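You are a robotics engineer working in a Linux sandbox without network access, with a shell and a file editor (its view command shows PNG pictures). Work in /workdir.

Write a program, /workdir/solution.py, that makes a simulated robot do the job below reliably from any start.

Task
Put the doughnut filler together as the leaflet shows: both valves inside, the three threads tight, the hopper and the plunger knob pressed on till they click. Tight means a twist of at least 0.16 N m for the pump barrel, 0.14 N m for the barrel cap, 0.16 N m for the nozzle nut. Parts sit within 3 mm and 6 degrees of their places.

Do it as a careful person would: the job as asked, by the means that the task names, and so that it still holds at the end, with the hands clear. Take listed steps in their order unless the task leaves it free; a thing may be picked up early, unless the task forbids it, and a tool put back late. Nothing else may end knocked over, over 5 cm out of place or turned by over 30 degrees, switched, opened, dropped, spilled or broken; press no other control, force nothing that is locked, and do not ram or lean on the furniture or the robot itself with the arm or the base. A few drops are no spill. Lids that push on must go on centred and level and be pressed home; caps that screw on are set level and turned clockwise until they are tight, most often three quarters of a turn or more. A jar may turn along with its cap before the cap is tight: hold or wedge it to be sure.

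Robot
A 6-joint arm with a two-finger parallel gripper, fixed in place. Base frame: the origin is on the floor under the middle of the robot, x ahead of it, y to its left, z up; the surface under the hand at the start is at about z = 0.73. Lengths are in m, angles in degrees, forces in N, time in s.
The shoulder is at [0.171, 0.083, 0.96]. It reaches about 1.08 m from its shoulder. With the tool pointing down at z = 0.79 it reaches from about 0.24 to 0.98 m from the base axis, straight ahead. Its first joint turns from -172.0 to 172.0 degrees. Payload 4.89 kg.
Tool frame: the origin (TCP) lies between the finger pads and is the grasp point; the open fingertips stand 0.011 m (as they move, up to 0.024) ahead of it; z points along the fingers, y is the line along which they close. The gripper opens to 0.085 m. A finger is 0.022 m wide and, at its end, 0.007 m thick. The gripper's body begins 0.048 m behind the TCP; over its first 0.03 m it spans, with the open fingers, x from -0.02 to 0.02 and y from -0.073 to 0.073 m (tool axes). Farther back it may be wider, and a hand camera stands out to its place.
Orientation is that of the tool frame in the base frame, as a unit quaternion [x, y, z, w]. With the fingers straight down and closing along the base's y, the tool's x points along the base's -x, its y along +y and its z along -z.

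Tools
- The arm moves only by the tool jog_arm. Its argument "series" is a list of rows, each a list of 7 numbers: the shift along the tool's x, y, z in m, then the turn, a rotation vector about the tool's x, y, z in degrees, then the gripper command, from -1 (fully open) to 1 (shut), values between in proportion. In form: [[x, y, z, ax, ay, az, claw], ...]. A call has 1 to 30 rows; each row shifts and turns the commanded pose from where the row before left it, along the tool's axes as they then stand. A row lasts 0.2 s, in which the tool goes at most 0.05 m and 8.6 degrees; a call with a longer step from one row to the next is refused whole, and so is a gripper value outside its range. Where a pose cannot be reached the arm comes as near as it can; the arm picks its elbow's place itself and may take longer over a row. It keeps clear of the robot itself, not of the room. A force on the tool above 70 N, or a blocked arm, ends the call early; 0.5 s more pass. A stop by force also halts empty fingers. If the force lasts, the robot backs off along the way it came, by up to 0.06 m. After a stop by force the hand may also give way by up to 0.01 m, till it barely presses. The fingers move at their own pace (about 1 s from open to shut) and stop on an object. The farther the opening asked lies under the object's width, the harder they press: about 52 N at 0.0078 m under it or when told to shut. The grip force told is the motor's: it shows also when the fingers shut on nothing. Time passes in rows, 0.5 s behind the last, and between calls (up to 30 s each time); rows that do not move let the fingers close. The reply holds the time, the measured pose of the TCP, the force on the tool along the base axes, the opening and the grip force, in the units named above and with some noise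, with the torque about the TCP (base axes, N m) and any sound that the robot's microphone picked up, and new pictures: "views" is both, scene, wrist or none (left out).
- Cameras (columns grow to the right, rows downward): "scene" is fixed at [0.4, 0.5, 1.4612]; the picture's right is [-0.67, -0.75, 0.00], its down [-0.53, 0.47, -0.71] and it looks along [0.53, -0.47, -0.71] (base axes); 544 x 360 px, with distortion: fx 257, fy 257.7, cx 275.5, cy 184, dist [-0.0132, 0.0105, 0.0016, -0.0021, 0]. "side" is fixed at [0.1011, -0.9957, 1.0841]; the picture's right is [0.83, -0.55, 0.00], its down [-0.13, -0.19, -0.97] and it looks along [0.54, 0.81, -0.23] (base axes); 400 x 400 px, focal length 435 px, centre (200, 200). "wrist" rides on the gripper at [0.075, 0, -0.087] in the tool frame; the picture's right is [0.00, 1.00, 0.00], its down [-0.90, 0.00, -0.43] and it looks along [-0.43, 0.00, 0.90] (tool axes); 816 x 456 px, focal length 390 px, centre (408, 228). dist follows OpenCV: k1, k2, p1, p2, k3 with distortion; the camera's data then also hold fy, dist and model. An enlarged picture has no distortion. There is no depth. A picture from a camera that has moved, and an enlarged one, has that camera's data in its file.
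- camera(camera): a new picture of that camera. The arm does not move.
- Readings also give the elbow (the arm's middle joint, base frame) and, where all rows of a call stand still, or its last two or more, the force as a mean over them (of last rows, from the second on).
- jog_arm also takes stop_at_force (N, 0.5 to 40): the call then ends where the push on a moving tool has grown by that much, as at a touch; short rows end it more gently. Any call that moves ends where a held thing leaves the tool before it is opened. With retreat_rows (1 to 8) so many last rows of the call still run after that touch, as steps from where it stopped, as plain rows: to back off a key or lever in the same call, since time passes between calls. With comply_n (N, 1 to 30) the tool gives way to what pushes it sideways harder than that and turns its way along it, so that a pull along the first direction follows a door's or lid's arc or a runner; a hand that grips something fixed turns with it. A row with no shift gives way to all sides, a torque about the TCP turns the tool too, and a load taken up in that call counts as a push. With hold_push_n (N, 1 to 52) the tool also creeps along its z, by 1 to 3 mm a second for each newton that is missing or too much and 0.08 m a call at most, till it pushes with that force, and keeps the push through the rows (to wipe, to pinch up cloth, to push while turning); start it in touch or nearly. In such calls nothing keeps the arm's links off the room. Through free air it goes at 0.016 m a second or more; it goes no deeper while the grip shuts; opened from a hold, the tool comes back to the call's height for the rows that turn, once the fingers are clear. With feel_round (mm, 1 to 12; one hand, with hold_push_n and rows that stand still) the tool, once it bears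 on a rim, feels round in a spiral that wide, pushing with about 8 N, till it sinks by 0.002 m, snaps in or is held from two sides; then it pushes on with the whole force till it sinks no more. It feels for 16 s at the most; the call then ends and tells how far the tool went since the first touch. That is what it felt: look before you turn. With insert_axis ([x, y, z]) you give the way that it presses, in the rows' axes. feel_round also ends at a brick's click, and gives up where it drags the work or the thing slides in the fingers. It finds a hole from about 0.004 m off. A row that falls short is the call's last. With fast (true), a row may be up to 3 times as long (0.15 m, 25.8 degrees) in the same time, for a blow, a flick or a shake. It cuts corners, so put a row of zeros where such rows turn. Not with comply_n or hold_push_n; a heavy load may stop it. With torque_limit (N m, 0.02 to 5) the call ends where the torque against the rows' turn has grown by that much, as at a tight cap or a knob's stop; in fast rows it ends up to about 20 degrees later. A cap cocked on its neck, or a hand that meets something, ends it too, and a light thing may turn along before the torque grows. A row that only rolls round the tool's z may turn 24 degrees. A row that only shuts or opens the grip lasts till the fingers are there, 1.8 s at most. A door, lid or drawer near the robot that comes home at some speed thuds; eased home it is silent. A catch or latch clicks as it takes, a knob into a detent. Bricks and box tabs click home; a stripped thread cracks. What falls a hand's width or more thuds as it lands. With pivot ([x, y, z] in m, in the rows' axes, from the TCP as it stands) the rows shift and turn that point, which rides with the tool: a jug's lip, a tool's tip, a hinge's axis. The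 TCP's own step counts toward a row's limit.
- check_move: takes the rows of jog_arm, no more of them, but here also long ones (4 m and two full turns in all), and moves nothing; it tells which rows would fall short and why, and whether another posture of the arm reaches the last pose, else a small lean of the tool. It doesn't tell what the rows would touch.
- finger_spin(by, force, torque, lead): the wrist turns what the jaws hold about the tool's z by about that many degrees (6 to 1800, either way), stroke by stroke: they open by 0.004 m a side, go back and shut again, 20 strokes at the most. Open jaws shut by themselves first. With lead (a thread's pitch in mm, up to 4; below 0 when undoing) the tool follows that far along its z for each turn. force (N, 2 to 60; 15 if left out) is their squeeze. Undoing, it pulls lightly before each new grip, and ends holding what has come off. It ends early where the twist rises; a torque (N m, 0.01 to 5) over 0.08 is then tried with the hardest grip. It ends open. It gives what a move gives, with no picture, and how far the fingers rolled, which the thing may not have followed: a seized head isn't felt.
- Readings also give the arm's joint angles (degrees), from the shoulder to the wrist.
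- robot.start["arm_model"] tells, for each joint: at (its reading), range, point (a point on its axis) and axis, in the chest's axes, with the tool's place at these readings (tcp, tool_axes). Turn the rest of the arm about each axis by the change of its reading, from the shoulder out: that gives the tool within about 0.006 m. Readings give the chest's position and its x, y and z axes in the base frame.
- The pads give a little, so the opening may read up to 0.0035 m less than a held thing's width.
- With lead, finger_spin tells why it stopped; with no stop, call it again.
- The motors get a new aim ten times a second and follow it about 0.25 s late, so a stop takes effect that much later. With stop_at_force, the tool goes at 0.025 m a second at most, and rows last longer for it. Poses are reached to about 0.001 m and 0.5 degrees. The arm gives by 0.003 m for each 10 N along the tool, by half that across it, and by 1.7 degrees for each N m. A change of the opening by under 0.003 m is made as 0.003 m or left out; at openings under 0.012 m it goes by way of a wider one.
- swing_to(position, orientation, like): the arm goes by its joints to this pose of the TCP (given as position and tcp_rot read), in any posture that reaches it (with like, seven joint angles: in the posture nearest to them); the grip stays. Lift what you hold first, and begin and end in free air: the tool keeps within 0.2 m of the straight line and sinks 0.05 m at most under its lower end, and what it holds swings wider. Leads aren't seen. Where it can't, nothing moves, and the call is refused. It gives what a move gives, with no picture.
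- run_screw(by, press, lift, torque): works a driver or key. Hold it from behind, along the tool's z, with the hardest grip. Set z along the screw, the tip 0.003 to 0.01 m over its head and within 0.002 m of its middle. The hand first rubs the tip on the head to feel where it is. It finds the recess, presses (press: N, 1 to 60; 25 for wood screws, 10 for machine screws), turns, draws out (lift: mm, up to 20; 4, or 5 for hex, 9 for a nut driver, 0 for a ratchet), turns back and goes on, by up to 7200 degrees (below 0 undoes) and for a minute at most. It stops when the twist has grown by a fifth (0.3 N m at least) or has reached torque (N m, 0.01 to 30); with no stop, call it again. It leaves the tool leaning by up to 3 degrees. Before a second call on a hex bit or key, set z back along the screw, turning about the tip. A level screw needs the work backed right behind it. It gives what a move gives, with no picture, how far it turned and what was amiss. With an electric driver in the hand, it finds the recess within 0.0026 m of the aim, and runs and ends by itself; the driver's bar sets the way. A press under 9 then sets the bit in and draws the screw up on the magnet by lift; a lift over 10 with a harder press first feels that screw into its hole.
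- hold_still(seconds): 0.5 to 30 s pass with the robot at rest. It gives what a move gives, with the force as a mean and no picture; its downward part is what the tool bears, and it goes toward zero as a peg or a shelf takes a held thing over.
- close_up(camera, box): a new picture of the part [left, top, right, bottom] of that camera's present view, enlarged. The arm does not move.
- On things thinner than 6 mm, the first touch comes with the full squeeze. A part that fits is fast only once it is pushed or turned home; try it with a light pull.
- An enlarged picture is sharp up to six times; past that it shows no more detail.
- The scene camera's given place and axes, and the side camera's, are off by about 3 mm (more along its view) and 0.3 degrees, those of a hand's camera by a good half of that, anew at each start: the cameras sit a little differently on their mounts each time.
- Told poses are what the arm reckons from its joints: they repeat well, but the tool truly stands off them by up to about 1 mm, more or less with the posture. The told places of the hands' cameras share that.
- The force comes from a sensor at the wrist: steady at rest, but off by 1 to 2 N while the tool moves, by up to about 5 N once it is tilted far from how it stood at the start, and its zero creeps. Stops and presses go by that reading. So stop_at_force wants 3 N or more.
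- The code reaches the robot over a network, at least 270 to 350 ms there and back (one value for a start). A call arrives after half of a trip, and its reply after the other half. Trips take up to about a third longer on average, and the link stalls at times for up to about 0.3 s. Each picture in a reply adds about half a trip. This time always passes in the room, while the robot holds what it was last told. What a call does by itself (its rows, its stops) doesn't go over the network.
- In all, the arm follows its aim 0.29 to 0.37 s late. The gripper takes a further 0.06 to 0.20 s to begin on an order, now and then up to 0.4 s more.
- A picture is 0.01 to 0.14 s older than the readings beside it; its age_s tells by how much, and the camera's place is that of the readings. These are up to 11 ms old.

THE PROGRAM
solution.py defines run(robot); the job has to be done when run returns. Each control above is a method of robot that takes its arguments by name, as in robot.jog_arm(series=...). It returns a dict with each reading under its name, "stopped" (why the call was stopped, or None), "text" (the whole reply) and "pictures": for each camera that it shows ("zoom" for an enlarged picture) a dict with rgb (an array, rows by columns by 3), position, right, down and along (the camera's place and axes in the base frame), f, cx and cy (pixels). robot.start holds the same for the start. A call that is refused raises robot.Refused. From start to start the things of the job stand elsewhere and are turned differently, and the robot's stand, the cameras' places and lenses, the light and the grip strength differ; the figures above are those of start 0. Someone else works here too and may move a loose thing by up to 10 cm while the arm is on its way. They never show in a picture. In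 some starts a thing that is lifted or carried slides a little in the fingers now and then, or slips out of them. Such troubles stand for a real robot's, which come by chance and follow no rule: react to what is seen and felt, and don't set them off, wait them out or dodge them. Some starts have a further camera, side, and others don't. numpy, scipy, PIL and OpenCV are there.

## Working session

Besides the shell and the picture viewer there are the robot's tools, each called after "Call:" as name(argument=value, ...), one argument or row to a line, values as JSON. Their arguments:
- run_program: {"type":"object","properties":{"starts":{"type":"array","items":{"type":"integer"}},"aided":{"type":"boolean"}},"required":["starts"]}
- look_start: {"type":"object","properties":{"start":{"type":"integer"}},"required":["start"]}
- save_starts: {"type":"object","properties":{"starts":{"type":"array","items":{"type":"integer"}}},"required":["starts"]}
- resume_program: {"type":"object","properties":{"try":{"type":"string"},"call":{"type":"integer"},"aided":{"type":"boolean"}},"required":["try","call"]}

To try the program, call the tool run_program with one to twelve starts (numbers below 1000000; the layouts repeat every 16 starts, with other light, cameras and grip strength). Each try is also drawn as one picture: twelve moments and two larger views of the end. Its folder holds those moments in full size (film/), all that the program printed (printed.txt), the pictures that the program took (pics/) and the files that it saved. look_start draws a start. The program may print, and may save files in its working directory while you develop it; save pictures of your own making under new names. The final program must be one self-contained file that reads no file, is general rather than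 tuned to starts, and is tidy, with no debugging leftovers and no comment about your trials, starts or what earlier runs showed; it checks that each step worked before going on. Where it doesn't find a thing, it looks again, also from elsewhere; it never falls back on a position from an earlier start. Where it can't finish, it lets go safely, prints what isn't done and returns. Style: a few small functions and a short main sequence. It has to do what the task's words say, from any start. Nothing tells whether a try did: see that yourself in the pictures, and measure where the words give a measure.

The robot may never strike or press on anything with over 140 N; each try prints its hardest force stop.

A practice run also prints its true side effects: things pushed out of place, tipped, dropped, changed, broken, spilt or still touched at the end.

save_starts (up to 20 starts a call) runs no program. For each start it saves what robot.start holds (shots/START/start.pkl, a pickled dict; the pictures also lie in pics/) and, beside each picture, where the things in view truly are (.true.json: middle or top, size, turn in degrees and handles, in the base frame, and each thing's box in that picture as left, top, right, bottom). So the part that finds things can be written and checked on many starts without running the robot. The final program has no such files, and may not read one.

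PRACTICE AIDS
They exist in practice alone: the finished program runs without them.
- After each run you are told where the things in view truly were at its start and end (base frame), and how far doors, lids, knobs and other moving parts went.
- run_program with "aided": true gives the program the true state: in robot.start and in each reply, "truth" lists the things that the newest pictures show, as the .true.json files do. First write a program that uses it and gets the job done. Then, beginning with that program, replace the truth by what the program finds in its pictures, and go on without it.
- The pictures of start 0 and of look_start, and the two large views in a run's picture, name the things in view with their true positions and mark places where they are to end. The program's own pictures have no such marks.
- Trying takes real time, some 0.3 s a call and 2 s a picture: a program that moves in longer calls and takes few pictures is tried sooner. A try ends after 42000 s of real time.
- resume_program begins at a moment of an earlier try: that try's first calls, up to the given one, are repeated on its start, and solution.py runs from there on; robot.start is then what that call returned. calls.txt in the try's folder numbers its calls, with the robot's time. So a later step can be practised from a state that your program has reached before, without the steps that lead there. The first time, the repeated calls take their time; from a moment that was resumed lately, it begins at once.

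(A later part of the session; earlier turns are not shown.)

```bash
cd /workdir; cat src/30_* src/40_*
```

```text
# ---------------------------------------------------------------- finding the things on the bench

CELL, LAYER = 0.004, 0.008
CORNER, CELLS = np.array([0.0, -0.95, BENCH]), (480, 300)
COLOURS = ["grey", "dark", "red", "brass", "green"]

# Colour, and the tilts at which a thing rests on the bench; the first ones are the usual ones.
LOOKS = {
    "base": ("grey", [0], []), "leaflet": ("grey", [28], []), "board": ("grey", [0], []),
    "hopper": ("grey", [0, 68, 84], [180]), "lid": ("red", [0], [148, 180]), "barrel": ("grey", [0, 90], []),
    "holder": ("grey", [0], []), "cap": ("dark", [0], [90, 180]), "knob": ("red", [0], [64, 90, 180]),
    "nut": ("brass", [0], [90, 180]), "piston": ("grey", [0], [94]), "nozzle": ("grey", [0], [99]),
    "spring": ("grey", [0], [90]), "valve": ("green", [0], [103]),
}

# Tilts at which a long part may lean on something after a fall.
PROPPED = {"piston": [55, 68, 80, 108], "nozzle": [70, 85, 115], "barrel": [60, 75]}

# Where in another thing a part may stand.
STANDS = {("piston", "holder"): [(0, 0, 4)], ("hopper", "board"): [(13, -45, 6.5), (-13, 45, 6.5)],
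          ("valve", "board"): [(13, -45, 4), (-13, 45, 4)]}


def ramp(value, zero, one):
    return np.clip((value - zero) / (one - zero), 0, 1)


def tints(rgb):
    red, green, blue = np.log(np.float32(rgb) + 2).transpose(2, 0, 1)
    return np.dstack([red - green, blue - green, green])


def bench_tint(views):
    samples = np.vstack([tints(view.rgb[::5, ::5]).reshape(-1, 3) for view in views])
    counts, reds, blues = np.histogram2d(samples[:, 0], samples[:, 1], 30, [(-0.6, -0.06), (-0.5, 0.1)])
    i, j = np.unravel_index(counts.argmax(), counts.shape)
    return np.median(samples[np.hypot(samples[:, 0] - reds[i], samples[:, 1] - blues[j]) < 0.08], 0)


def colours(view, bench):
    """How much each pixel is of each of COLOURS, and last, of the bench's colour."""
    red, blue, light = (tints(cv2.GaussianBlur(view.rgb, (0, 0), 0.6)) - bench).transpose(2, 0, 1)
    shade = ramp(light, -0.2, -1)
    bare = ramp(np.hypot(red + 0.1 * shade, blue + 0.06 * shade), 0.12 + 0.04 * shade, 0.05 + 0.04 * shade)
    grey = (1 - bare) * ramp(np.hypot(red - 0.18, blue - 0.1), 0.28, 0.18)
    return np.float32(np.dstack([grey, grey * ramp(light, 0, -0.4), ramp(red, 0.5, 0.8) * ramp(blue, -0.3, -0.1),
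                                 ramp(red, 0.15, 0.3) * ramp(blue, -0.15, -0.45), ramp(red, -0.12, -0.3), bare]))


def has_colour(thing, views, bench):
    """Whether the thing's colour, unless that is grey, shows at its place in the views."""
    colour = COLOURS.index(LOOKS[thing.kind][0])
    return not colour or np.concatenate([colours(view, bench)[view.cover([thing], 0), colour] for view in views]).mean() > 0.27


def onto_level(view, image, height):
    """The image as it falls on the grid of cells at a height above the bench."""
    cells = np.array([[CELL, 0, CORNER[0]], [0, CELL, CORNER[1]], [0, 0, BENCH + height], [0, 0, 1]])
    mapping = view.projection @ cells
    level = cv2.warpPerspective(image, mapping, CELLS[::-1], flags=cv2.INTER_LINEAR | cv2.WARP_INVERSE_MAP)
    rows, columns = np.ogrid[:CELLS[0], :CELLS[1]]
    level[mapping[2, 0] * columns + mapping[2, 1] * rows + mapping[2, 2] <= 0] = 0
    return level


def cells_of(points):
    column, row = np.round((points[..., :2] - CORNER[:2]) / CELL).astype(int).T
    return np.clip(row.T, 0, CELLS[0] - 1), np.clip(column.T, 0, CELLS[1] - 1)


def widened(heights, by):
    size = 2 * round(by / CELL) + 1
    return cv2.dilate(heights, cv2.getStructuringElement(cv2.MORPH_ELLIPSE, (size, size)))


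def height_map(things):
    heights = np.zeros(CELLS, np.float32)
    for thing in things:
        skin = thing.skin(0.003)
        np.maximum.at(heights, cells_of(skin), np.float32(skin[:, 2] - BENCH))
    return heights


def floors_of(things):
    return height_map([thing for thing in things if thing.kind in ("base", "board")])


def resting(kind, tilt):
    """The thing lying on the bench at this tilt, with its middle over the origin."""
    thing = Thing(kind, frame(turn=(0, tilt, 0)))
    low, high = np.percentile(thing.skin(0.004), (0, 100), 0)
    return frame(-(low + high) / 2 * (1, 1, 0) + UP * (BENCH - low[2])) @ thing.pose


def ring_around(points):
    """Spots just outside these points as seen from above, about as many to each side."""
    corners = points[cv2.convexHull(np.float32(points[:, :2]), returnPoints=False)[:, 0]]
    ring = np.vstack([line(a, b, CELL)[0] + 2 * CELL * unit(np.cross(b - a, UP)) for a, b in zip(corners, np.roll(corners, -1, 0))])
    bearings = bearing(((ring - (ring.min(0) + ring.max(0)) / 2)[:, :2] / np.ptp(ring[:, :2], axis=0)).T)
    return ring[[np.argmin(np.abs(wrap(bearings - b))) for b in range(0, 360, 9)]]


def settle(thing, views, others, reaches=(1.5, 0.8, 0.4, 0.3)):
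    """Fits a thing that rests on something."""
    play = (5, 5, 0.02, 0.02, 0.02, 5) if abs(thing.axis[2]) > 0.9999 else (5, 5, 0.5, 3, 3, 8)
    return fit(thing, views, others, frame(thing.middle), play, reaches)


def settle_any_way(thing, views, others):
    """Fits a thing that may have toppled, turned over or come to lean on something."""
    floors, heading = floors_of(others), bearing(thing.axis)
    place = thing.middle * (1, 1, 0) + UP * floors[cells_of(thing.middle)]
    rests = {(tilt, heading + turn * (tilt % 180 > 0)) for tilt in sum(LOOKS[thing.kind][1:], []) for turn in (0, 180)}
    poses = [thing.pose, *(frame(place, UP * turn) @ resting(thing.kind, tilt) for tilt, turn in rests if thing.kind in GRIPS)]
    guesses = [Thing(thing.kind, pose) for pose in poses]
    scores = [settle(guess, views, others, (4, 2.5, 1.5, 0.8, 0.4)) for guess in guesses]
    leaning = Thing(thing.kind, guesses[np.argmax(scores)].pose)
    score = fit(leaning, views, others, frame(leaning.middle), (5, 5, 5, 15, 15, 15), (8, 6, 4, 2.5, 1.5, 0.8, 0.4)) - 0.12
    skin = leaning.skin(0.004)
    scores.append(score * (np.mean(skin[:, 2] < BENCH + floors[cells_of(skin)] - 3 * MM) < 0.03))
    thing.pose = [*guesses, leaning][np.argmax(scores)].pose
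    if thing.kind == "barrel" and not thing.upright:
        thing.pose = right_way_round(thing, views)
    return max(scores)


class Survey:
    """What several views agree on: the colour of each cell of the space above the bench."""

    def __init__(self, views, bench):
        self.views, self.images = views, []
        sums, best = np.zeros((14, *CELLS, len(COLOURS) + 2), np.float32), 0
        for view in views:
            seen = np.float32(~view.cover(view.hand, 4))[..., None]
            image = np.dstack([colours(view, bench) * seen, seen])
            for k, layer in enumerate(sums):
                layer += onto_level(view, image, k * LAYER)
            best = np.maximum(best, onto_level(view, image, 0)[..., -2:])
            self.images.append(np.float16(image[..., -2:]))
        sums /= sums[..., -1:] + 0.2
        self.volume, (self.bare, self.seen) = np.moveaxis(sums[..., :-1], -1, 0), np.moveaxis(best, -1, 0)

    def guesses(self, kind, tilt, known, floors):
        """Scores and poses, on the floors' heights, at which the thing has its colour all over and the bench around it."""
        thing, colour = Thing(kind, resting(kind, tilt)), LOOKS[kind][0]
        skin, boxy = np.random.default_rng(0).permutation(thing.skin(0.003)), isinstance(thing.solids[0], Box)
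        skin[:, 2] = np.minimum(skin[:, 2], BENCH + (LAYER if boxy else 0.1))
        alike = widened(height_map([o for o in known if LOOKS[o.kind][0] == colour or o.kind == "leaflet"]), CELL) > 0
        taken = widened(height_map(known), CELL) > 0
        inside = np.ascontiguousarray((self.volume[COLOURS.index(colour)] + 1j) * np.float32(np.where(alike, 0.1, 1)))
        inside[(np.arange(len(inside))[:, None, None] + 0.7) * LAYER < height_map(known)] = 1j - 1
        outside = np.ascontiguousarray(np.where(taken, np.complex64(0.07 + 0.1j), np.minimum(2 * self.volume[-1], 1) + 1j))
        stride = 1 if thing.size < 0.1 else 2
        likely = (self.volume[COLOURS.index(colour), :4].max(0) > 0.15) & (widened(self.bare, 0.02 + thing.size / 4) > 0.9)
        rows, columns = stride * np.array(np.nonzero((likely | (floors > 0))[::stride, ::stride]))
        cells = np.int32(np.ravel_multi_index((np.int32(floors[rows, columns] / LAYER + 0.5), rows, columns), inside.shape))
        turns = np.arange(0, 360, min(10, 1 / thing.size)) if tilt % 180 or boxy else np.zeros(1)
        scores, ring = np.ones((len(turns), len(rows)), np.float32), ring_around(skin)
        for k, turn in enumerate(turns):
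            for points, image, power in ((skin[:100], inside, 3 if boxy else 1), (ring, outside, 2)):
                steps = np.round(apply(frame(-UP * BENCH, (0, 0, turn)), points) / (CELL, CELL, LAYER))
                offsets = np.int32(steps @ (1, CELLS[1], CELLS[0] * CELLS[1]))
                mean = image.take(cells[:, None] + offsets, mode="clip").mean(1)
                scores[k] *= np.maximum(mean.real / (mean.imag + 0.07), 0) ** power
        while scores.size and scores.max() > 0.02:
            k, best = np.unravel_index(scores.argmax(), scores.shape)
            place = CORNER * (1, 1, 0) + (columns[best] * CELL, rows[best] * CELL, floors[rows[best], columns[best]])
            if kind != "leaflet" or abs(wrap(turns[k] - bearing(place))) < 70:
                yield scores[k, best], frame(place, (0, 0, turns[k])) @ thing.pose
            scores[np.ix_(np.abs(wrap(turns - turns[k])) < 15, np.hypot(rows - rows[best], columns - columns[best]) < 4)] = 0

    def match(self, thing, known):
        """Fits the thing to the nearest views; tells the share of its edges that match."""
        views = sorted((v for v in self.views if v.shows(thing.middle)), key=lambda v: v.pixel_size(thing.middle))[:5]
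        score = settle(thing, views, known, np.geomspace(2 + min(50 * thing.size, 7), 1, 5)) if views else 0
        return settle(thing, views, known, (4, 3, 2, 1.5, 1)) if score > 0.17 else score

    def find(self, kind, known, fallen=False):
        """How well the best matching thing of this kind matches, and that thing; fallen, it may lie any way and on others."""
        tilts, count = (sum(LOOKS[kind][1:], PROPPED.get(kind, [])), 60) if fallen else (LOOKS[kind][1], 15)
        floors = floors_of(known if fallen and kind in GRIPS else [])

        def poses():
            yield from ((1, other.pose @ frame(np.array(place) * MM)) for other in known for place in STANDS.get((kind, other.kind), ()))
            guesses = [guess for tilt in tilts for guess in islice(self.guesses(kind, tilt, known, floors), count)]
            guesses.sort(key=lambda guess: -guess[0])
            yield from ((score / guesses[0][0] if fallen else 1, pose) for score, pose in guesses[:2 * count])
            yield from [(weight, about(t.middle, UP * turn) @ t.pose) for _, t, weight in found[:3] for turn in (-10, 10, -20, 20)]

        found = []
        for weight, pose in poses():
            thing = Thing(kind, pose)
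            score = weight * self.match(thing, known)
            if all(distance(thing.middle, other.middle) > 0.015 for other in known):
                found = sorted([*found, (score, thing, weight)], key=lambda f: -f[0])
            if len(found) > 6 and found[0][0] > 0.38:
                break
        return found[0][:2] if found else (0, None)

    def clutter(self, known):
        """Heights of whatever else stands about: nothing stands where some view sees the bench or a known thing."""
        bare = [np.float32(np.maximum(image[..., 0], view.cover(known, 4) * image[..., 1])) for view, image in zip(self.views, self.images)]
        top = np.argwhere(cv2.erode(self.bare, np.ones((5, 5))) > 0.9)[:, ::-1]
        blocked = self.seen > 0.9
        floor = hull_mask([*top, cells_of(np.zeros(3))[::-1]]) & ~hull_mask(top)
        blocked &= ~floor & (widened(np.float32(hull_mask(top)), 0.06) > 0)
        tall = cv2.blur(self.volume[0, 0], (9, 9)) > 0.5
        heights = np.zeros(CELLS, np.float32)
        for height in np.arange(0, 0.3, 0.015):
            blocked &= np.max([onto_level(view, image, height) for view, image in zip(self.views, bare)], 0) < 0.5
            heights += 0.015 * (blocked & (tall | (height < 0.085)))
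        return cv2.morphologyEx(heights, cv2.MORPH_OPEN, np.ones((3, 3)))


def hull_mask(cells):
    return cv2.fillConvexPoly(np.zeros(CELLS, np.uint8), cv2.convexHull(np.int32(cells)), 1) > 0


# ---------------------------------------------------------------- the arm

SHOULDER = np.array([0.06, 0.0, 0.96])
WRIST, SIDESTEP, LINK = 0.242, 0.134, 0.1
GIVE = np.array([0.15, 0.15, 0.3]) * MM


def posture(T):
    """Waist angle, reach and height of the wrist, and the three wrist angles for a pose of the tool."""
    wrist = T[:3, 3] - WRIST * T[:3, 2] - SHOULDER
    reach = np.sqrt(max(wrist[0] ** 2 + wrist[1] ** 2 - SIDESTEP ** 2, 1e-4))
    waist = bearing(wrist) - bearing((reach, SIDESTEP))
    turn = Rotation.from_matrix(tool_at(SHOULDER, waist)[:3, :3].T @ T[:3, :3])
    return np.array([waist, reach, wrist[2], *turn.as_euler("YXZ", degrees=True)])


def pose_of(q):
    turn = Rotation.from_euler("YXZ", q[3:], degrees=True).as_rotvec(degrees=True)
    return tool_at(SHOULDER, q[0]) @ frame((-q[1], SIDESTEP, -q[2]), turn) @ frame(UP * WRIST)


def wrist_links(T):
    """Points along the middle of the wrist and the forearm's end, and how hard the pose is to reach (1: not at all)."""
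    waist, reach, height, pitch, roll, spin = posture(T)
    joint = np.array([reach - LINK * np.cos(np.radians(pitch)), 0, height + LINK * np.sin(np.radians(pitch))])
    points = [(reach, SIDESTEP, height), joint + (0, SIDESTEP, 0), joint + (0, SIDESTEP / 2, 0), joint, 0.8 * joint]
    span = np.linalg.norm(joint)
    strain = max(ramp(span, 0.74, 0.805), ramp(span, 0.25, 0.17), ramp(reach, 0.22, 0.14), abs(spin / 172) ** 3, abs(roll / 70) ** 3)
    return apply(frame(SHOULDER, (0, 0, waist)), np.array(points)), strain


class Arm:
    """The robot, with what it holds. Moves start from the measured pose."""

    def __init__(self, robot):
        self.robot, self.claw = robot, -1.0
        self.held = self.in_hand = None
        self.clicked = False
        self.mount = np.eye(4)
        self.read(robot.start)
        self.camera = inverse(self.pose) @ camera_pose(robot.start["pictures"]["wrist"])

    def read(self, reply):
        self.reply, self.opening, self.force = reply, reply["opening"], np.array(reply["force"])
        sounds = reply["text"].partition("heard:")[2].partition("\n")[0]
        self.clicked = "snap" in sounds or "click" in sounds or self.clicked and "pop" not in sounds
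        self.note(frame(reply["position"], Rotation.from_quat(reply["tcp_rot"]).as_rotvec(degrees=True)))

    def note(self, pose):
        self.pose = pose
        if self.held:
            self.held.pose = pose @ self.in_hand

    def hold(self, thing):
        """Notes that the thing rides with the tool, its y axis put along the fingers' closing line."""
        in_hand = inverse(self.pose) @ thing.pose
        self.held, self.in_hand = thing, in_hand @ frame(turn=UP * (bearing(in_hand[1, :2]) - 90))

    def holding(self, pose):
        """The tool's pose at which the held thing has this pose."""
        return pose @ inverse(self.in_hand)

    @property
    def gripping(self):
        return self.reply["finger_force"] > 8 and self.opening > 1.2 * MM

    def move(self, *poses, step=0.04, angle=8, **options):
        """Goes through the poses in straight lines; tells why it was stopped, if it was."""
        path = [self.pose]
        for pose in poses:
            path += between(path[-1], pose, step, angle)
        shifts = [inverse(a) @ b for a, b in zip(path, path[1:])]
        rows = [[*T[:3, 3].tolist(), *turn_of(T).tolist(), self.claw] for T in shifts]
        for first in range(0, len(rows), 30):
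            self.read(self.robot.jog_arm(series=rows[first:first + 30], **options))
            if self.reply["stopped"]:
                return self.reply["stopped"]

    def stay(self, rows=2, **options):
        self.read(self.robot.jog_arm(series=[[0, 0, 0, 0, 0, 0, self.claw]] * rows, **options))

    def turn(self, point, degrees, rate, lead=0.0, **options):
        """Turns clockwise about the upright line through the point, sinking by lead for each turn."""
        rows = max(1, round(abs(degrees) / rate))
        down = -self.pose[2, :3] * degrees / rows
        row = [*(down * lead / 360).tolist(), *down.tolist(), self.claw]
        self.read(self.robot.jog_arm(series=[row] * rows, pivot=apply(inverse(self.pose), point).tolist(), **options))
        return self.reply["stopped"]

    def push(self, force, **options):
        """Pushes straight down with this force."""
        self.stay(12, hold_push_n=force, insert_axis=(-self.pose[2, :3]).tolist(), **options)

    def load(self, point, readings=1):
        """The force on the resting tool, and the torque about the point."""
        loads = []
        for _ in range(readings):
            self.stay(2)
            loads.append([*self.force, *(self.reply["ft_torque"] + np.cross(self.pose[:3, 3] - point, self.force))])
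        return np.mean(loads, 0)

    def relax(self, zero, push=0):
        """Gives way until the tool only pushes down, with this force; zero is the reading in free air."""
        for _ in range(3):
            force = self.load(self.pose[:3, 3])[:3] - zero[:3] - UP * push
            if np.linalg.norm(force) < 2:
                return
            self.move(frame(force * GIVE) @ self.pose)

    def aim(self, pose):
        """Goes to a nearby pose as exactly as it can."""
        for _ in range(3):
            self.move(pose, pose, pose, step=0.02, angle=4)
            if distance(self.pose[:3, 3], pose[:3, 3]) < 0.35 * MM:
                return

    def fingers(self, opening):
        self.claw = float(np.clip(1 - 2 * opening / 0.085, -1, 1))
        self.stay(3)

    def look(self, point=None, span=0.06):
        """The wrist camera's view, or with a point, the part of it that is so high around that point."""
        self.stay(1)
        if point is None:
            picture = self.robot.camera(camera="wrist")["pictures"]["wrist"]
        else:
            view = View(self.robot.start["pictures"]["wrist"], self.pose @ self.camera)
            size = np.array(view.rgb.shape[1::-1])
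            half = size / 2 * np.clip(span / view.pixel_size(point) / size[1], 1 / 6, 1)
            middle = np.clip(view.pixels(point), half, size - half)
            box = np.round([*(middle - half), *(middle + half)]).tolist()
            picture = self.robot.close_up(camera="wrist", box=box)["pictures"]["zoom"]
        self.note(camera_pose(picture) @ inverse(self.camera))
        hand = [Thing("hand", self.pose, hand_solids(round(self.opening / MM)))]
        return View(picture, self.pose @ self.mount @ self.camera, hand + ([Thing(self.held.kind, self.held.pose)] if self.held else []))
```

```bash
cd /workdir; cat src/50_* src/55_*; cat dev/hook.py dev/dbg.py dev/k1.py dev/sum.sh
```

```text
# ---------------------------------------------------------------- keeping clear of things

GRAZING = 30


def hand_points(opening):
    return np.vstack([solid.skin(0.008) for solid in hand_solids(round(opening / MM))])


class Terrain:
    """The height of what stands on each cell of the bench."""

    def __init__(self, things, clutter):
        self.heights = np.maximum(height_map(things), clutter)
        self.near, self.around, self.far = (widened(self.heights, by) for by in (0.004, 0.02, 0.06))

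    def room(self, pose, points, heights):
        """How far the tool could sink before these points of it, or the wrist, touch something."""
        points, links = apply(pose, points), wrist_links(pose)[0]
        return min(np.min(points[:, 2] - heights[cells_of(points)]), np.min(links[:, 2] - self.far[cells_of(links)]) - 0.06) - BENCH

    def cost(self, poses, opening):
        """Infinite if the hand can't be at one of the poses, and the lower the more room and ease it has."""
        points, strain = hand_points(opening), max(wrist_links(pose)[1] for pose in poses)
        overlap = lambda heights: max(0, *(-self.room(pose, points, heights) for pose in poses))
        if strain >= 1 or overlap(self.heights):
            return np.inf
        return 2 * strain + overlap(self.around) / 0.01 + GRAZING * bool(overlap(self.near))

    def way(self, start, goal, points, clearance, low):
        """Poses from start to goal that rise over everything between them; if low, no sooner than they must."""
        a, b = posture(start), posture(goal)
        count = int(np.max(np.abs(b - a) / (2.5, 0.03, 0.03, 5, 5, 7))) + 2
        way = [pose_of(q) for q in np.linspace(a, b, count)]
        needed = np.array([T[2, 3] - self.room(T, points, self.around) + clearance for T in way])
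        direct = np.array([T[2, 3] for T in way])
        if low:
            direct[1:-1] = direct.min()
        needed = np.max([needed, np.r_[needed[1:], 0], np.r_[0, needed[:-1]], direct], 0)
        levels = np.minimum(np.maximum.accumulate(needed), np.maximum.accumulate(needed[::-1])[::-1])
        return [raised(T, level - T[2, 3]) for T, level in zip(way, levels)] + [goal]


def cheapest(options, what):
    """The option that costs least, from (cost, option) pairs."""
    cost, option = min(options, key=lambda pair: pair[0], default=(np.inf, None))
    if cost == np.inf:
        raise Trouble(f"there is no room to {what}")
    return option


# ---------------------------------------------------------------- getting about and keeping track of things

CERTAIN, SURE, SEEN = 0.42, 0.36, 0.28


def lookouts():
    """Poses high over the bench from which the camera sees all of it from several sides."""
    for radius, turn, bearings in ((0.42, 0, range(-56, 57, 28)), (0.6, -90, range(62, -39, -20)), (0.79, 90, range(-52, 39, 15))):
        for b in bearings:
            yield tool_at(apply(frame((SHOULDER[0], 0, 1.1), (0, 0, b)), np.array([radius, 0, 0])), b + turn)


class Bench:
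    """What stands on the bench, and the arm that looks at it and moves over it."""

    def __init__(self, robot):
        self.arm, self.things, self.mounted = Arm(robot), [], []
        self.clutter = np.zeros(CELLS, np.float32)
        self.base = self.tint = self.surface = None

    def others(self, *things):
        return [thing for thing in self.things if thing not in things]

    def terrain(self, *without):
        return Terrain(self.others(self.arm.held, *without), self.clutter)

    def travel(self, goal, clearance=0.04):
        arm, points = self.arm, hand_points(self.arm.opening)
        if arm.held:
            points = np.vstack([points, apply(inverse(arm.pose), arm.held.skin(0.008))])
        stopped = arm.move(*self.terrain().way(arm.pose, goal, points, clearance, low=bool(arm.held)))
        if stopped:
            raise Trouble(stopped)

    def view_from(self, pose, point=None, span=None):
        self.travel(pose)
        return self.arm.look(point, span)

    def views_around(self, point, height, sides, span=None):
        """Views of a point from about these sides, and from at least this height over it."""
        self.arm.fingers(0.085)
        terrain, hand, views = self.terrain(), hand_points(0.085), []
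        for side in sides:
            options = []
            for turn, lean in ((turn, lean) for turn in range(-120, 121, 15) for lean in (-15, 0, 15, 30, 45)):
                pose = tool_at(point, bearing(point - SHOULDER) - 12 + side + turn, lean) @ frame((-0.02, 0, -height))
                rise = max(0, 0.03 - terrain.room(pose, hand, terrain.around))
                pose = raised(pose, rise)
                options.append((terrain.cost([pose], 0.085) + abs(turn) / 40 + abs(lean) / 30 + rise / 0.04, pose))
            views.append(self.view_from(cheapest(options, "look"), point if span else None, span))
        return views

    def inspect(self, thing):
        return self.views_around(thing.middle, thing.size / 2 + 0.05, (-65, 65), thing.size + 0.09)

    def find_base(self, survey):
        self.base = survey.find("base", [])[1]
        if self.base is None:
            raise Trouble("the base is not to be seen")
        self.things, self.clutter = [self.base], survey.clutter([self.base])

    def take_stock(self, kinds):
        """Surveys the bench, sets the camera right on the base and finds a thing of each kind."""
        arm, views = self.arm, [self.view_from(pose) for pose in lookouts()]
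        self.tint = bench_tint(views)
        self.find_base(Survey(views, self.tint))
        arm.mount = calibrate(self.base, self.views_around(self.base.at(40, -8), 0.13, (-120, 0, 120)), arm.camera)
        for view in views:
            view.pose = view.hand[0].pose @ arm.mount @ arm.camera
        survey, doubtful = Survey(views, self.tint), []
        for kind in kinds:
            score, thing = survey.find(kind, self.things)
            if score > SURE:
                self.things.append(thing)
            elif kind in GRIPS or kind == "holder":
                doubtful.append(kind)
        self.clutter, self.surface = survey.clutter(self.things), survey.bare
        for kind in doubtful:
            self.things += filter(None, [self.seek(kind, survey, self.things)])
        self.clutter = survey.clutter(self.things)

    def confirm(self, thing, known):
        """Fits a thing to views from close by; tells how well it matches."""
        views = self.inspect(thing)
        return settle_any_way(thing, views, known) * has_colour(thing, views, self.tint)

    def seek(self, kind, survey, known):
        """Finds a thing in a survey, however it lies, and makes sure of it from close by."""
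        tried, found = [], [(SEEN, None)]
        while len(tried) < 3 and found[0][0] < CERTAIN and (guess := survey.find(kind, known + tried, fallen=True)[1]):
            tried.append(Thing(kind, guess.pose))
            with suppress(Trouble):
                found.append((self.confirm(guess, known), guess))
                if found[-1][0] < CERTAIN:
                    views = self.views_around(tried[-1].middle, 0.16, (-110, 0, 110))
                    score, guess = Survey(views, self.tint).find(kind, known, fallen=True)
                    if score > SEEN / 2:
                        found.append((self.confirm(guess, known), guess))
            found.sort(key=lambda pair: -pair[0])
        return found[0][1]

    def spare(self, kind):
        """A thing of this kind that is not mounted yet; if none is known, it looks over the bench again."""
        thing = next((thing for thing in self.others(*self.mounted) if thing.kind == kind), None)
        if thing is None:
            thing = self.seek(kind, Survey([self.view_from(pose) for pose in lookouts()], self.tint), self.things)
            if thing is None:
                raise Trouble(f"no {kind} is to be found")
            self.things.append(thing)
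            self.clutter[widened(height_map([thing]), 0.02) > 0] = 0
        return thing

    def find_again(self, thing):
        """Looks for a thing, and for what it stood in, round its last place and then all over the bench."""
        place = thing.middle * (1, 1, 0) + BENCH * UP
        stands = [other for other in self.things if (thing.kind, other.kind) in STANDS and distance(other.middle, place) < 0.06]
        for wide in (False, True):
            views = [self.view_from(pose) for pose in lookouts()] if wide else self.views_around(place, 0.26, (-130, -45, 45, 130))
            survey = Survey(views, self.tint)
            for sought in [*stands, thing]:
                found = self.seek(sought.kind, survey, self.others(thing, sought))
                if found:
                    self.shift(sought, found.pose)
            if found:
                return
        raise Trouble(f"the {thing.kind} is not to be found")

    def shift(self, thing, pose):
        """Notes a thing's new pose; the base takes along what is mounted on it."""
        motion = pose @ inverse(thing.pose)
        for rider in [thing, *self.mounted] if thing is self.base else [thing]:
            rider.pose = motion @ rider.pose

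    def follow_base(self, views, point, play, reaches):
        """Fits the base to views of a point on it; tells whether it is still there."""
        base = Thing("base", self.base.pose)
        there = fit(base, views, self.others(self.base), frame(point), play, reaches) > SEEN
        if there:
            self.shift(self.base, raised(base.pose, BENCH - base.at(0)[2]))
        return there

    def free_spots(self, thing):
        """A few places on the bench with room around them, away from the base and not far from the thing, with their costs."""
        free = (self.terrain(thing).near == 0) & (widened(self.surface, 0.03) > 0.9)
        room = cv2.distanceTransform(np.uint8(free), cv2.DIST_L2, 3) * CELL
        spots = CORNER + np.dstack([*np.indices(CELLS)[::-1], np.zeros(CELLS)]) * CELL
        away = lambda point: np.linalg.norm((spots - point)[..., :2], axis=2)
        costs = (6 * ramp(room, thing.size / 2 + 0.06, 0.02) + 3 * away(thing.middle) + 3 * ramp(away(self.base.at(0)), 0.22, 0.1)
                 + 30 * np.maximum(np.abs(away(SHOULDER) - 0.58) - 0.13, 0))
        costs[room < thing.size / 2 + 0.01] = np.inf
        for _ in range(3):
            spot = spots.reshape(-1, 3)[costs.argmin()]
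            yield costs.min(), spot
            costs[away(spot) < 0.08] = np.inf


# ================= dev helpers
import pickle,time
NAMES={'base':'filler base','nozzle':'filling nozzle','nut':'nozzle nut','barrel':'pump barrel','cap':'barrel cap','spring':'return spring','knob':'plunger knob','lid':'hopper lid','holder':'piston holder','board':'draining board'}
KINDS={NAMES.get(k,k):k for k in SOLIDS}
def middle_of(t):
    s=apply(inverse(t.pose),t.skin(0.01)); return apply(t.pose,(s.min(0)+s.max(0))/2)
def from_truth(x):
    k=KINDS[x['name']]; t=Thing(k,frame(turn=(0,0,x['yaw']))@frame(turn=(0,x['tilt'],0)))
    t.pose=frame(np.array(x['centre'])-middle_of(t))@t.pose
    return t
SHOT=[0]
def shot(view,things,tag):
    im=view.rgb[...,::-1].copy()
    for t in things:
        P,_=visible_edges(view,t,[o for o in things if o is not t])
        for u in view.pixels(P): cv2.circle(im,(int(u[0]*16),int(u[1]*16)),14,(255,0,255),-1,cv2.LINE_AA,4)
    SHOT[0]+=1; cv2.imwrite(f'o{SHOT[0]:03d}_{tag}.jpg',im,[1,92])
def mm(v): return np.round(np.asarray(v)*1e3,1).tolist()
def rd(v,n=1): return np.round(v,n).tolist()
def extra(arm):
    skip=('time','position','tcp_rot','force','ft_torque','opening','finger_force','joint angles','elbow','chest','joints allow')
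    return ' | '.join(l for l in arm.reply['text'].split('\n') if l and not l.startswith(skip))[:400].replace('the force on the tool changed by as much as was asked; the commanded pose now lies on the row\'s line, as far along as the tool got','F')
def state(arm,tag):
    print(tag,'z',mm(arm.pose[2,3]-BENCH),'F',rd(arm.force),'T',rd(arm.reply['ft_torque'],3),'w',mm(arm.opening),arm.reply['finger_force'],extra(arm))


# ================= dev logging (not part of the final program)
import sys
LOG=open('log.txt','w') if __name__!='__main__' else None
def log(*a):
    print(*a,file=LOG,flush=True)
def after(cls,name,f):
    g=getattr(cls,name)
    def w(self,*a,**k):
        try: r=g(self,*a,**k)
        except Trouble as e:
            if not getattr(e,'seen',0): log('  !!',name,e)
            e.seen=1; raise
        f(self,r,*a,**k); return r
    setattr(cls,name,w)
def st(arm): return f"t{arm.reply['time']:.0f} z{mm(arm.pose[2,3]-BENCH)} F{rd(arm.force)} w{mm(arm.opening)}/{arm.reply['finger_force']:.0f}"
_fit=fit; QUIET=[0]; VIEWS=[]; KEEP=()
def fit(thing,views,others,axes,play,reaches=(1.5,0.8,0.4,0.3)):
    p0,a0=thing.at(0),thing.axis; sc=_fit(thing,views,others,axes,play,reaches)
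    if not QUIET[0]:
        f=sys._getframe(1)
        while f.f_code.co_name in('settle','follow_base','fit_held','<lambda>','<listcomp>','w'): f=f.f_back
        who=f.f_code.co_name
        if thing.kind!='base' or sc<0.4 or distance(p0,thing.at(0))>0.001: shot(views[0],[thing],thing.kind+'_'+who)
        log(f'   fit#{SHOT[0]}',thing.kind,who,rd(sc,2),'moved',mm(thing.at(0)-p0),rd(angle_between(a0,thing.axis)),'tilt',rd(angle_between(UP,thing.axis)),'z',mm(thing.at(0)[2]-BENCH))
        if thing.kind in KEEP: VIEWS.append((thing.kind,who,thing.pose,[(v.rgb,v.lens,v.pose,v.hand[0].pose) for v in views])); pickle.dump(VIEWS,open('views.pkl','wb'))
    return sc
_find=Survey.find
def find(self,kind,known,fallen=False):
    QUIET[0]=1; r=_find(self,kind,known,fallen); QUIET[0]=0
    log('  find',kind,rd(r[0],2),r[1] and (mm(r[1].middle),rd(angle_between(UP,r[1].axis),0)),len(self.views)); return r
Survey.find=find
_saw=settle_any_way
def settle_any_way(thing,views,others):
    QUIET[0]=1; p0=thing.middle; sc=_saw(thing,views,others); QUIET[0]=0; shot(views[0],[thing],thing.kind+'_confirm')
    log(f'   fit#{SHOT[0]}',thing.kind,'confirm',rd(sc,2),'at',mm(thing.middle),'moved',mm(distance(p0,thing.middle)),'tilt',rd(angle_between(UP,thing.axis)),'colour',has_colour(thing,views,FITTER[0].tint)); return sc
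def rdlog(s,r,reply):
    e=extra(s)
    if reply.get('stopped') or any(w in reply['text'] for w in('sound','click','thud','crack','hear','short','felt','sank')): log('    ~',st(s),e.replace('mean force','mf')[:300])
after(Arm,'read',rdlog)
after(Fitter,'grasp',lambda s,r,p,*a:log(' grasp',p.kind,st(s.arm),'inhand',mm(s.arm.in_hand[:3,3]),'lean',rd(angle_between(-UP,s.arm.pose[:3,2]),0)))
after(Fitter,'lower',lambda s,r,seat,*a:log(' lower gap',mm((s.arm.held.at(0)-seat[:3,3])[2]),'off',mm((s.arm.held.at(0)-seat[:3,3])[:2]),'tilt',rd(angle_between(UP,seat[:3,2]),0),st(s.arm)))
after(Fitter,'check',lambda s,r,p,step:log('CHECK',p.kind,r,rd(s.gap(p,step)),'tilt',rd(angle_between(UP,p.axis)),st(s.arm)))
after(Fitter,'tighten',lambda s,r,*a:log(' tighten',r))
after(Arm,'push',lambda s,r,f,**k:log(' push',f,'feel' if k else '',st(s),'foot',s.held and mm(s.held.at(0)[2]-BENCH),'' if s.reply['stopped'] else extra(s)[:200]))
after(Bench,'take_stock',lambda s,r,k:(log('STOCK mount',mm(apply(s.arm.mount,UP*0.04)-UP*0.04),rd(turn_of(s.arm.mount),2)),keep_state(s)))
after(Fitter,'nudge',lambda s,r,p:log(' dragged',p.kind,mm(p.middle),st(s.arm)))
for n in('insert','regrip','fetch','find_again','let_go'): after(Fitter,n,lambda *a:None)
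def turnlog(s,r,point,deg,rate,*a,**k):
    if deg>0:
        L=np.r_[s.force,s.reply['ft_torque']+np.cross(s.pose[:3,3]-point,s.force)]-FITTER[0].zero
        log(f'    turn {deg:.1f} yaw {bearing(s.pose[:3,1]):.1f} z{mm(s.pose[2,3]-BENCH)} F{rd(L[:3])} T{rd(L[3:],2)}')
after(Arm,'turn',turnlog)
FITTER=[]; after(Bench,'__init__',lambda s,r,robot:FITTER.append(s))
def keep_state(f):
    n=len(f.mounted); log(f'STATE {n} time',f.arm.reply['time'])
    pickle.dump(dict(things=[(t.kind,t.pose) for t in f.things],mounted=[f.things.index(t) for t in f.mounted],clutter=f.clutter,tint=f.tint,surface=f.surface,mount=f.arm.mount,camera=f.arm.camera),open(f'state{n}.pkl','wb'))
def load_state(f,S):
    f.things=[Thing(*t) for t in S['things']]; f.base=f.things[0]; f.mounted=[f.things[i] for i in S['mounted']]
    f.clutter,f.tint,f.surface,f.arm.mount,f.arm.camera=S['clutter'],S['tint'],S['surface'],S['mount'],S['camera']
_mount=mount
def mount(f,step):
    _mount(f,step); keep_state(f)
KEEP=()
#!/bin/bash
# usage: sum.sh 019 -> one line per start
for d in /workdir/runs/$1_start*; do echo -n "${d##*start}: "; awk '
/^CHECK/{printf "%s%s:%s ",substr($2,1,3),($3=="True"?"":"-NO"),$4}
/ tighten /{if($2!="True")printf "[loose] "}
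/heard/&&/~/{match($0,/heard: [a-z, ]*/); printf "<%s> ",substr($0,RSTART+7,RLENGTH-7)}
/!!/{printf "\n   %s | ",$0}
/force on the tool passed|blocked/{printf "[FORCE] "}
/left the tool/{if($0!~/w8[0-9]/)printf "[LEFT] "}
/^ push.*feel/{printf "feel "}
/check_held/{if($4+0<0.4||$(NF-4)+0>2.5)printf "(held %s %s %sdeg) ",$2,$4,$(NF-4)}
/^STATE/{t=$4} END{print "t=" t}' $d/log.txt; done
```

```bash
cd /workdir; cp -r src tmp/src_ctx8; awk 'length>120{n++} END{print n}' src/*.py; grep -h "find base" runs/0{19,20,23,25,33}_start*/log.txt | awk '{print $3}' | sort -n | tr '\n' ' '; echo; grep -l "left the tool" runs/0{18,19,20,23}_start*/log.txt; cat dev/ed.py; which black autopep8 yapf ruff flake8 pyflakes 2>/dev/null
```

```text
53
0.37 0.38 0.41 0.41 0.41 0.42 0.45 0.46 0.47 0.47 0.47 0.49 0.49 0.49 0.5 0.5 0.5 0.5 0.51 0.51 0.52 0.53 0.53 0.54 0.54 0.54 0.55 0.55 0.55 0.55 0.56 0.56 0.56 0.57 0.57 0.57 0.58 0.59 0.6 0.6 0.61 0.61 0.61 0.62 0.62 
runs/018_start66/log.txt
runs/018_start79/log.txt
runs/019_start80/log.txt
runs/019_start81/log.txt
runs/019_start87/log.txt
runs/019_start88/log.txt
runs/019_start92/log.txt
runs/019_start93/log.txt
runs/020_start100/log.txt
runs/020_start101/log.txt
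runs/020_start102/log.txt
runs/020_start105/log.txt
runs/020_start106/log.txt
runs/020_start107/log.txt
runs/020_start110/log.txt
runs/020_start99/log.txt
runs/023_start112/log.txt
runs/023_start114/log.txt
runs/023_start116/log.txt
runs/023_start117/log.txt
runs/023_start127/log.txt
def sub(f,a,b):
    f=F(f); s=open(f).read(); assert s.count(a)==1,(f,a,s.count(a)); open(f,'w').write(s.replace(a,b))
def between(f,a,b,new):
    f=F(f); s=open(f).read(); i=s.index(a); j=s.index(b,i) if b else len(s); open(f,'w').write(s[:i]+new+s[j:])
def F(f):
    import glob
    return glob.glob(f'/workdir/src/{f}*.py')[0] if isinstance(f,str) and f.isdigit() else f
```

```bash
cd /workdir; dev/sum.sh 023; dev/sum.sh 020 | cut -c1-260
```

```text
112: val:0.9 val:0.9 noz:0.6 nut:1.1 bar:-0.2 pis:0.2 feel cap:0.3 spr:-1.3 <snap> kno:0.7 <snap> hop:-0.2 [LEFT] 
     !! insert stopped in row 6: the held thing left the tool; the commanded pose is now the measured one | [LEFT] lid-NO:-94.3 lid:0.2 t=1919.7
113: val:0.3 val:0.1 noz:0.4 feel nut:0.8 bar:-0.9 pis:-0.4 feel cap:0.0 spr:-3.0 <snap> kno:0.3 <snap> hop:-0.1 lid:0.4 t=1886.9
114: val:0.6 [LEFT] 
     !! insert stopped in row 6: the held thing left the tool; the commanded pose is now the measured one | [LEFT] val-NO:-1.1 val:1.8 noz:0.6 nut:0.8 bar:0.1 pis:-0.5 feel cap:0.3 spr:0.6 <snap> kno:0.8 <snap> hop:-0.3 lid:0.3 t=2278.9
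115: val:1.0 val:1.5 noz:1.3 feel nut:1.4 (held barrel 0.37 0.0deg) bar:0.2 pis:0.9 
     !! grasp the cap is not where it was | cap-NO:-105.1 feel cap:0.9 spr:-2.4 <snap> kno:1.0 <snap> hop:0.2 lid:0.5 t=2040.8
116: val:0.2 
     !! grasp the valve is not where it was | val-NO:-41.0 val:2.8 val:-0.0 noz:1.7 nut:0.8 bar:-0.1 pis:-0.2 feel cap:0.7 spr:-1.8 <snap> kno:0.5 <snap> hop:-0.1 [LEFT] 
     !! insert stopped in row 7: the held thing left the tool; the commanded pose is now the measured one | [LEFT] lid-NO:-86.0 lid:0.3 t=2461.3
117: val:1.1 
     !! grasp the valve is not where it was | val-NO:-41.2 
     !! fetch the valve is not where it was | val-NO:-28.8 [LEFT] 
     !! insert stopped in row 10: the held thing left the tool; the commanded pose is now the measured one | [LEFT] val-NO:21.8 val:-0.1 noz:0.4 nut:1.1 bar:0.0 pis:-0.3 feel cap:0.3 spr:0.2 <snap> kno:0.6 feel feel feel (held hopper 0.21 0.0deg) (held hopper 0.67 4.0deg) feel feel feel 
     !! insert the hopper does not go in | (held hopper 0.29 0.0deg) (held hopper 0.73 3.0deg) hop-NO:-50.5 feel <snap> hop:-0.0 (held lid 0.39 0.0deg) feel lid:0.4 t=2704.1
118: val:2.0 val:0.8 noz:0.2 nut:1.3 bar:0.3 pis:0.3 feel cap:0.8 spr:-3.6 <snap> kno:1.2 <snap> hop:0.1 lid:0.8 t=1926.3
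119: val:1.4 val:0.7 noz:0.6 feel nut:1.5 bar:0.2 pis:0.3 feel cap:0.6 (held spring 0.71 3.5deg) spr:-2.9 <snap> kno:0.9 feel <snap> hop:-0.0 lid:0.6 t=1946.7
127: val:0.4 val:0.3 noz:0.9 nut:0.4 bar:-0.5 pis:0.4 
     !! grasp the cap is not where it was | cap-NO:-104.9 feel cap:0.7 spr:-1.2 [LEFT] 
     !! insert stopped in row 5: the held thing left the tool; the commanded pose is now the measured one | [LEFT] kno-NO:-82.9 [LEFT] 
     !! fetch stopped in row 6: the held thing left the tool; the commanded pose is now the measured one | [LEFT] kno-NO:-100.6 
     !! fetch the knob cannot be stood up | kno-NO:-124.0 
     !! fetch the knob cannot be stood up | kno-NO:-124.0 
     !! fetch the knob cannot be stood up | kno-NO:-124.0 [LEFT] 
     !! fetch stopped in row 5: the held thing left the tool; the commanded pose is now the measured one | [LEFT] kno-NO:-99.8 t=1702.8
100: val:2.0 val:1.2 noz:1.0 nut:1.6 (held barrel 0.36 0.0deg) (held barrel 0.45 8.5deg) bar:0.2 pis:0.5 feel cap:1.1 spr:-2.5 <snap> kno:1.3 
     !! grasp the fingers missed the hopper | hop-NO:-34.5 (held hopper 0.22 0.0deg) (held hopper 0.52 13.6deg) (held hopper 0.8 2.9deg) <snap > hop:-0.1 lid:0.4 t=2272.9
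101: 
     !! grasp the fingers missed the valve | val-NO:-40.9 val:0.5 val:0.6 noz:0.2 nut:1.0 bar:0.1 pis:0.0 cap:0.3 spr:1.1 <snap> kno:0.7 <snap> <pop > hop:-0.3 <snap> hop:-0.3 lid:-0.0 t=2246.6
102: val:1.2 val:0.9 noz:0.4 nut:1.3 bar:0.3 pis:0.7 feel cap:0.6 spr:-0.5 <snap> kno:0.7 <snap> hop:0.1 lid:0.0 t=1979.4
105: val:1.4 val:1.8 noz:0.1 nut:1.6 bar:0.1 pis:0.6 cap:1.0 spr:-1.0 (held knob 0.24 0.0deg) <snap> kno:0.3 <snap> hop:-0.0 lid:0.4 t=1978.2
106: val:1.7 val:2.0 noz:0.8 nut:1.9 bar:0.9 pis:0.9 feel cap:1.1 spr:-1.5 <snap> kno:1.1 <snap> hop:0.2 lid:0.3 t=2055.8
107: val:1.5 val:1.4 noz:0.6 nut:1.2 bar:0.3 pis:1.0 feel cap:0.9 spr:-1.0 <snap> kno:0.4 <snap> hop:0.1 lid:0.5 t=1917.8
110: val:1.2 
     !! grasp the valve is not where it was | val-NO:-41.1 val:1.2 noz:0.6 nut:1.3 bar:0.5 pis:0.9 cap:0.9 spr:-0.7 <snap> kno:0.9 feel <snap> hop:0.1 lid:0.4 t=2288.0
111: val:0.2 val:0.1 noz:-0.1 nut:1.1 bar:0.1 pis:0.7 cap:0.2 
     !! grasp the spring is not where it was | spr-NO:-120.9 
     !! grasp there is no room to take the spring | spr-NO:-120.9 
     !! grasp there is no room to take the spring | spr-NO:-120.9 
     !! grasp there is no room to take the spring | spr-NO:-120.9 
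     !! grasp there is no room to take the spring | spr-NO:-120.9 
     !! grasp there is no room to take the spring | spr-NO:-120.9 t=1816.1
99: val:0.9 val:1.1 noz:0.6 nut:0.7 bar:0.1 pis:0.4 cap:0.7 spr:-1.0 <snap> kno:0.5 feel <snap> hop:0.1 lid:0.4 t=1981.0
```

```bash
cd /workdir; awk 'length>120{print FILENAME":"FNR": "length}' src/*.py | tr '\n' ' '; grep -h -B1 -A6 "DROP\|drop" runs/0{24,25,33}_start*/log.txt | grep -i "lid" | head -20; cat dev/drop.py
```

```text
src/00_geometry.py:145: 123 src/10_parts.py:13: 138 src/10_parts.py:14: 123 src/10_parts.py:16: 123 src/10_parts.py:17: 133 src/10_parts.py:22: 128 src/10_parts.py:24: 130 src/10_parts.py:27: 128 src/10_parts.py:52: 122 src/20_vision.py:15: 121 src/20_vision.py:58: 126 src/20_vision.py:80: 123 src/20_vision.py:93: 131 src/20_vision.py:116: 124 src/20_vision.py:128: 134 src/30_survey.py:55: 127 src/30_survey.py:100: 132 src/30_survey.py:116: 127 src/30_survey.py:120: 123 src/30_survey.py:146: 123 src/30_survey.py:154: 123 src/30_survey.py:156: 123 src/30_survey.py:158: 124 src/30_survey.py:172: 125 src/30_survey.py:181: 126 src/30_survey.py:186: 137 src/30_survey.py:190: 131 src/30_survey.py:204: 140 src/40_arm.py:30: 133 src/40_arm.py:137: 137 src/50_plan.py:22: 132 src/55_scout.py:10: 131 src/55_scout.py:118: 128 src/55_scout.py:120: 131 src/55_scout.py:145: 127 src/55_scout.py:150: 130 src/57_hands.py:36: 121 src/57_hands.py:41: 132 src/57_hands.py:43: 127 src/57_hands.py:67: 136 src/57_hands.py:79: 141 src/57_hands.py:97: 122 src/57_hands.py:99: 148 src/57_hands.py:121: 142 src/57_hands.py:131: 126 src/57_hands.py:182: 127 src/57_hands.py:185: 127 src/57_hands.py:188: 126 src/57_hands.py:190: 132 src/57_hands.py:191: 141 src/57_hands.py:208: 132 src/57_hands.py:246: 125 src/57_hands.py:364: 137   DROP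 lid [603.9, 64.2, 52.8] tilt 0.0 base-rel [-183.2, -230.8]
   fit#239 lid check 0.3 moved [-0.3, -0.2, -5.5] 2.6 tilt 2.8 z 168.6
   fit#240 lid check 0.32 moved [-0.1, -0.1, -9.9] 2.8 tilt 3.1 z 169.1
CHECK lid False -138.2 tilt 0.3 t3766 z288.6 F[0.9, 0.0, -1.1] w85.2/0
  find lid 0.44 ([610.9, 128.5, 747.0], 0.0) 4
   fit#241 lid confirm 0.58 at [610.7, 128.0, 748.2] moved 1.4 tilt 0.4 colour True
  DROP lid [633.4, 89.2, 209.9] tilt 0.0 base-rel [-209.8, 73.8]
   fit#167 lid check 0.28 moved [0.1, 0.8, -5.2] 2.3 tilt 2.3 z 169.0
   fit#168 lid check 0.2 moved [0.9, 0.0, -5.9] 1.5 tilt 1.5 z 173.3
CHECK lid False 18.7 tilt 0.3 t3213 z289.4 F[-0.9, -0.5, -0.3] w84.7/0
  find lid 0.61 ([637.5, 96.7, 765.0], 0.0) 4
   fit#169 lid confirm 0.65 at [637.5, 96.6, 765.0] moved 0.2 tilt 0.0 colour True
  DROP lid [587.9, -0.1, 53.7] tilt 0.0 base-rel [-170.6, -164.4]
   fit#188 lid check 0.31 moved [0.7, 0.4, -6.3] 1.1 tilt 1.2 z 167.9
   fit#189 lid check 0.18 moved [1.2, -1.0, -2.3] 2.6 tilt 2.6 z 177.0
CHECK lid False -137.5 tilt 0.5 t3628 z289.5 F[0.3, -0.7, -0.5] w85.1/0
  find lid 0.29 ([601.3, 68.5, 749.1], 172.0) 4
   fit#190 lid confirm 0.26 at [601.0, 69.2, 748.8] moved 0.9 tilt 174.3 colour True
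  DROP lid [549.6, 405.8, 88.0] tilt 0.0 base-rel [-92.8, -167.4]
   fit#224 lid check 0.35 moved [0.7, 0.9, -5.0] 2.3 tilt 2.3 z 169.2


# ================= dev: open the fingers during a carry, once per part (recovery test)
DROPPED=set(); RNG=None
_travel=Bench.travel
def travel(self,goal,clearance=0.04):
    global RNG
    arm=self.arm; part=arm.held
    if RNG is None: RNG=np.random.default_rng(int(abs(arm.robot.start['position'][0])*1e4)+int(arm.robot.start['pictures']['wrist']['rgb'].sum())%1000)
    if not part or id(part) in DROPPED or RNG.random()>DROP_SHARE: return _travel(self,goal,clearance)
    robot=arm.robot
    class Slippery:
        def jog_arm(s,series,**k):
            n=min(int(RNG.integers(3,10)),max(1,len(series)-3))
            rows=series[:n]+[[*r[:6],-1.0] for r in series[n:n+3]]
            robot.jog_arm(series=rows); r=robot.jog_arm(series=[[0,0,0,0,0,0,-1.0]]*2); r['stopped']='test drop'; return r
    DROPPED.add(id(part)); arm.robot=Slippery()
    try: _travel(self,goal,clearance)
    finally:
        arm.robot=robot; arm.claw=-1.0; log('  DROP',part.kind,mm(part.middle-BENCH*UP),'tilt',rd(angle_between(UP,part.axis),0),'base-rel',mm(apply(inverse(self.base.pose),part.middle)[:2]))
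Bench.travel=travel
DROP_SHARE=0.6
```

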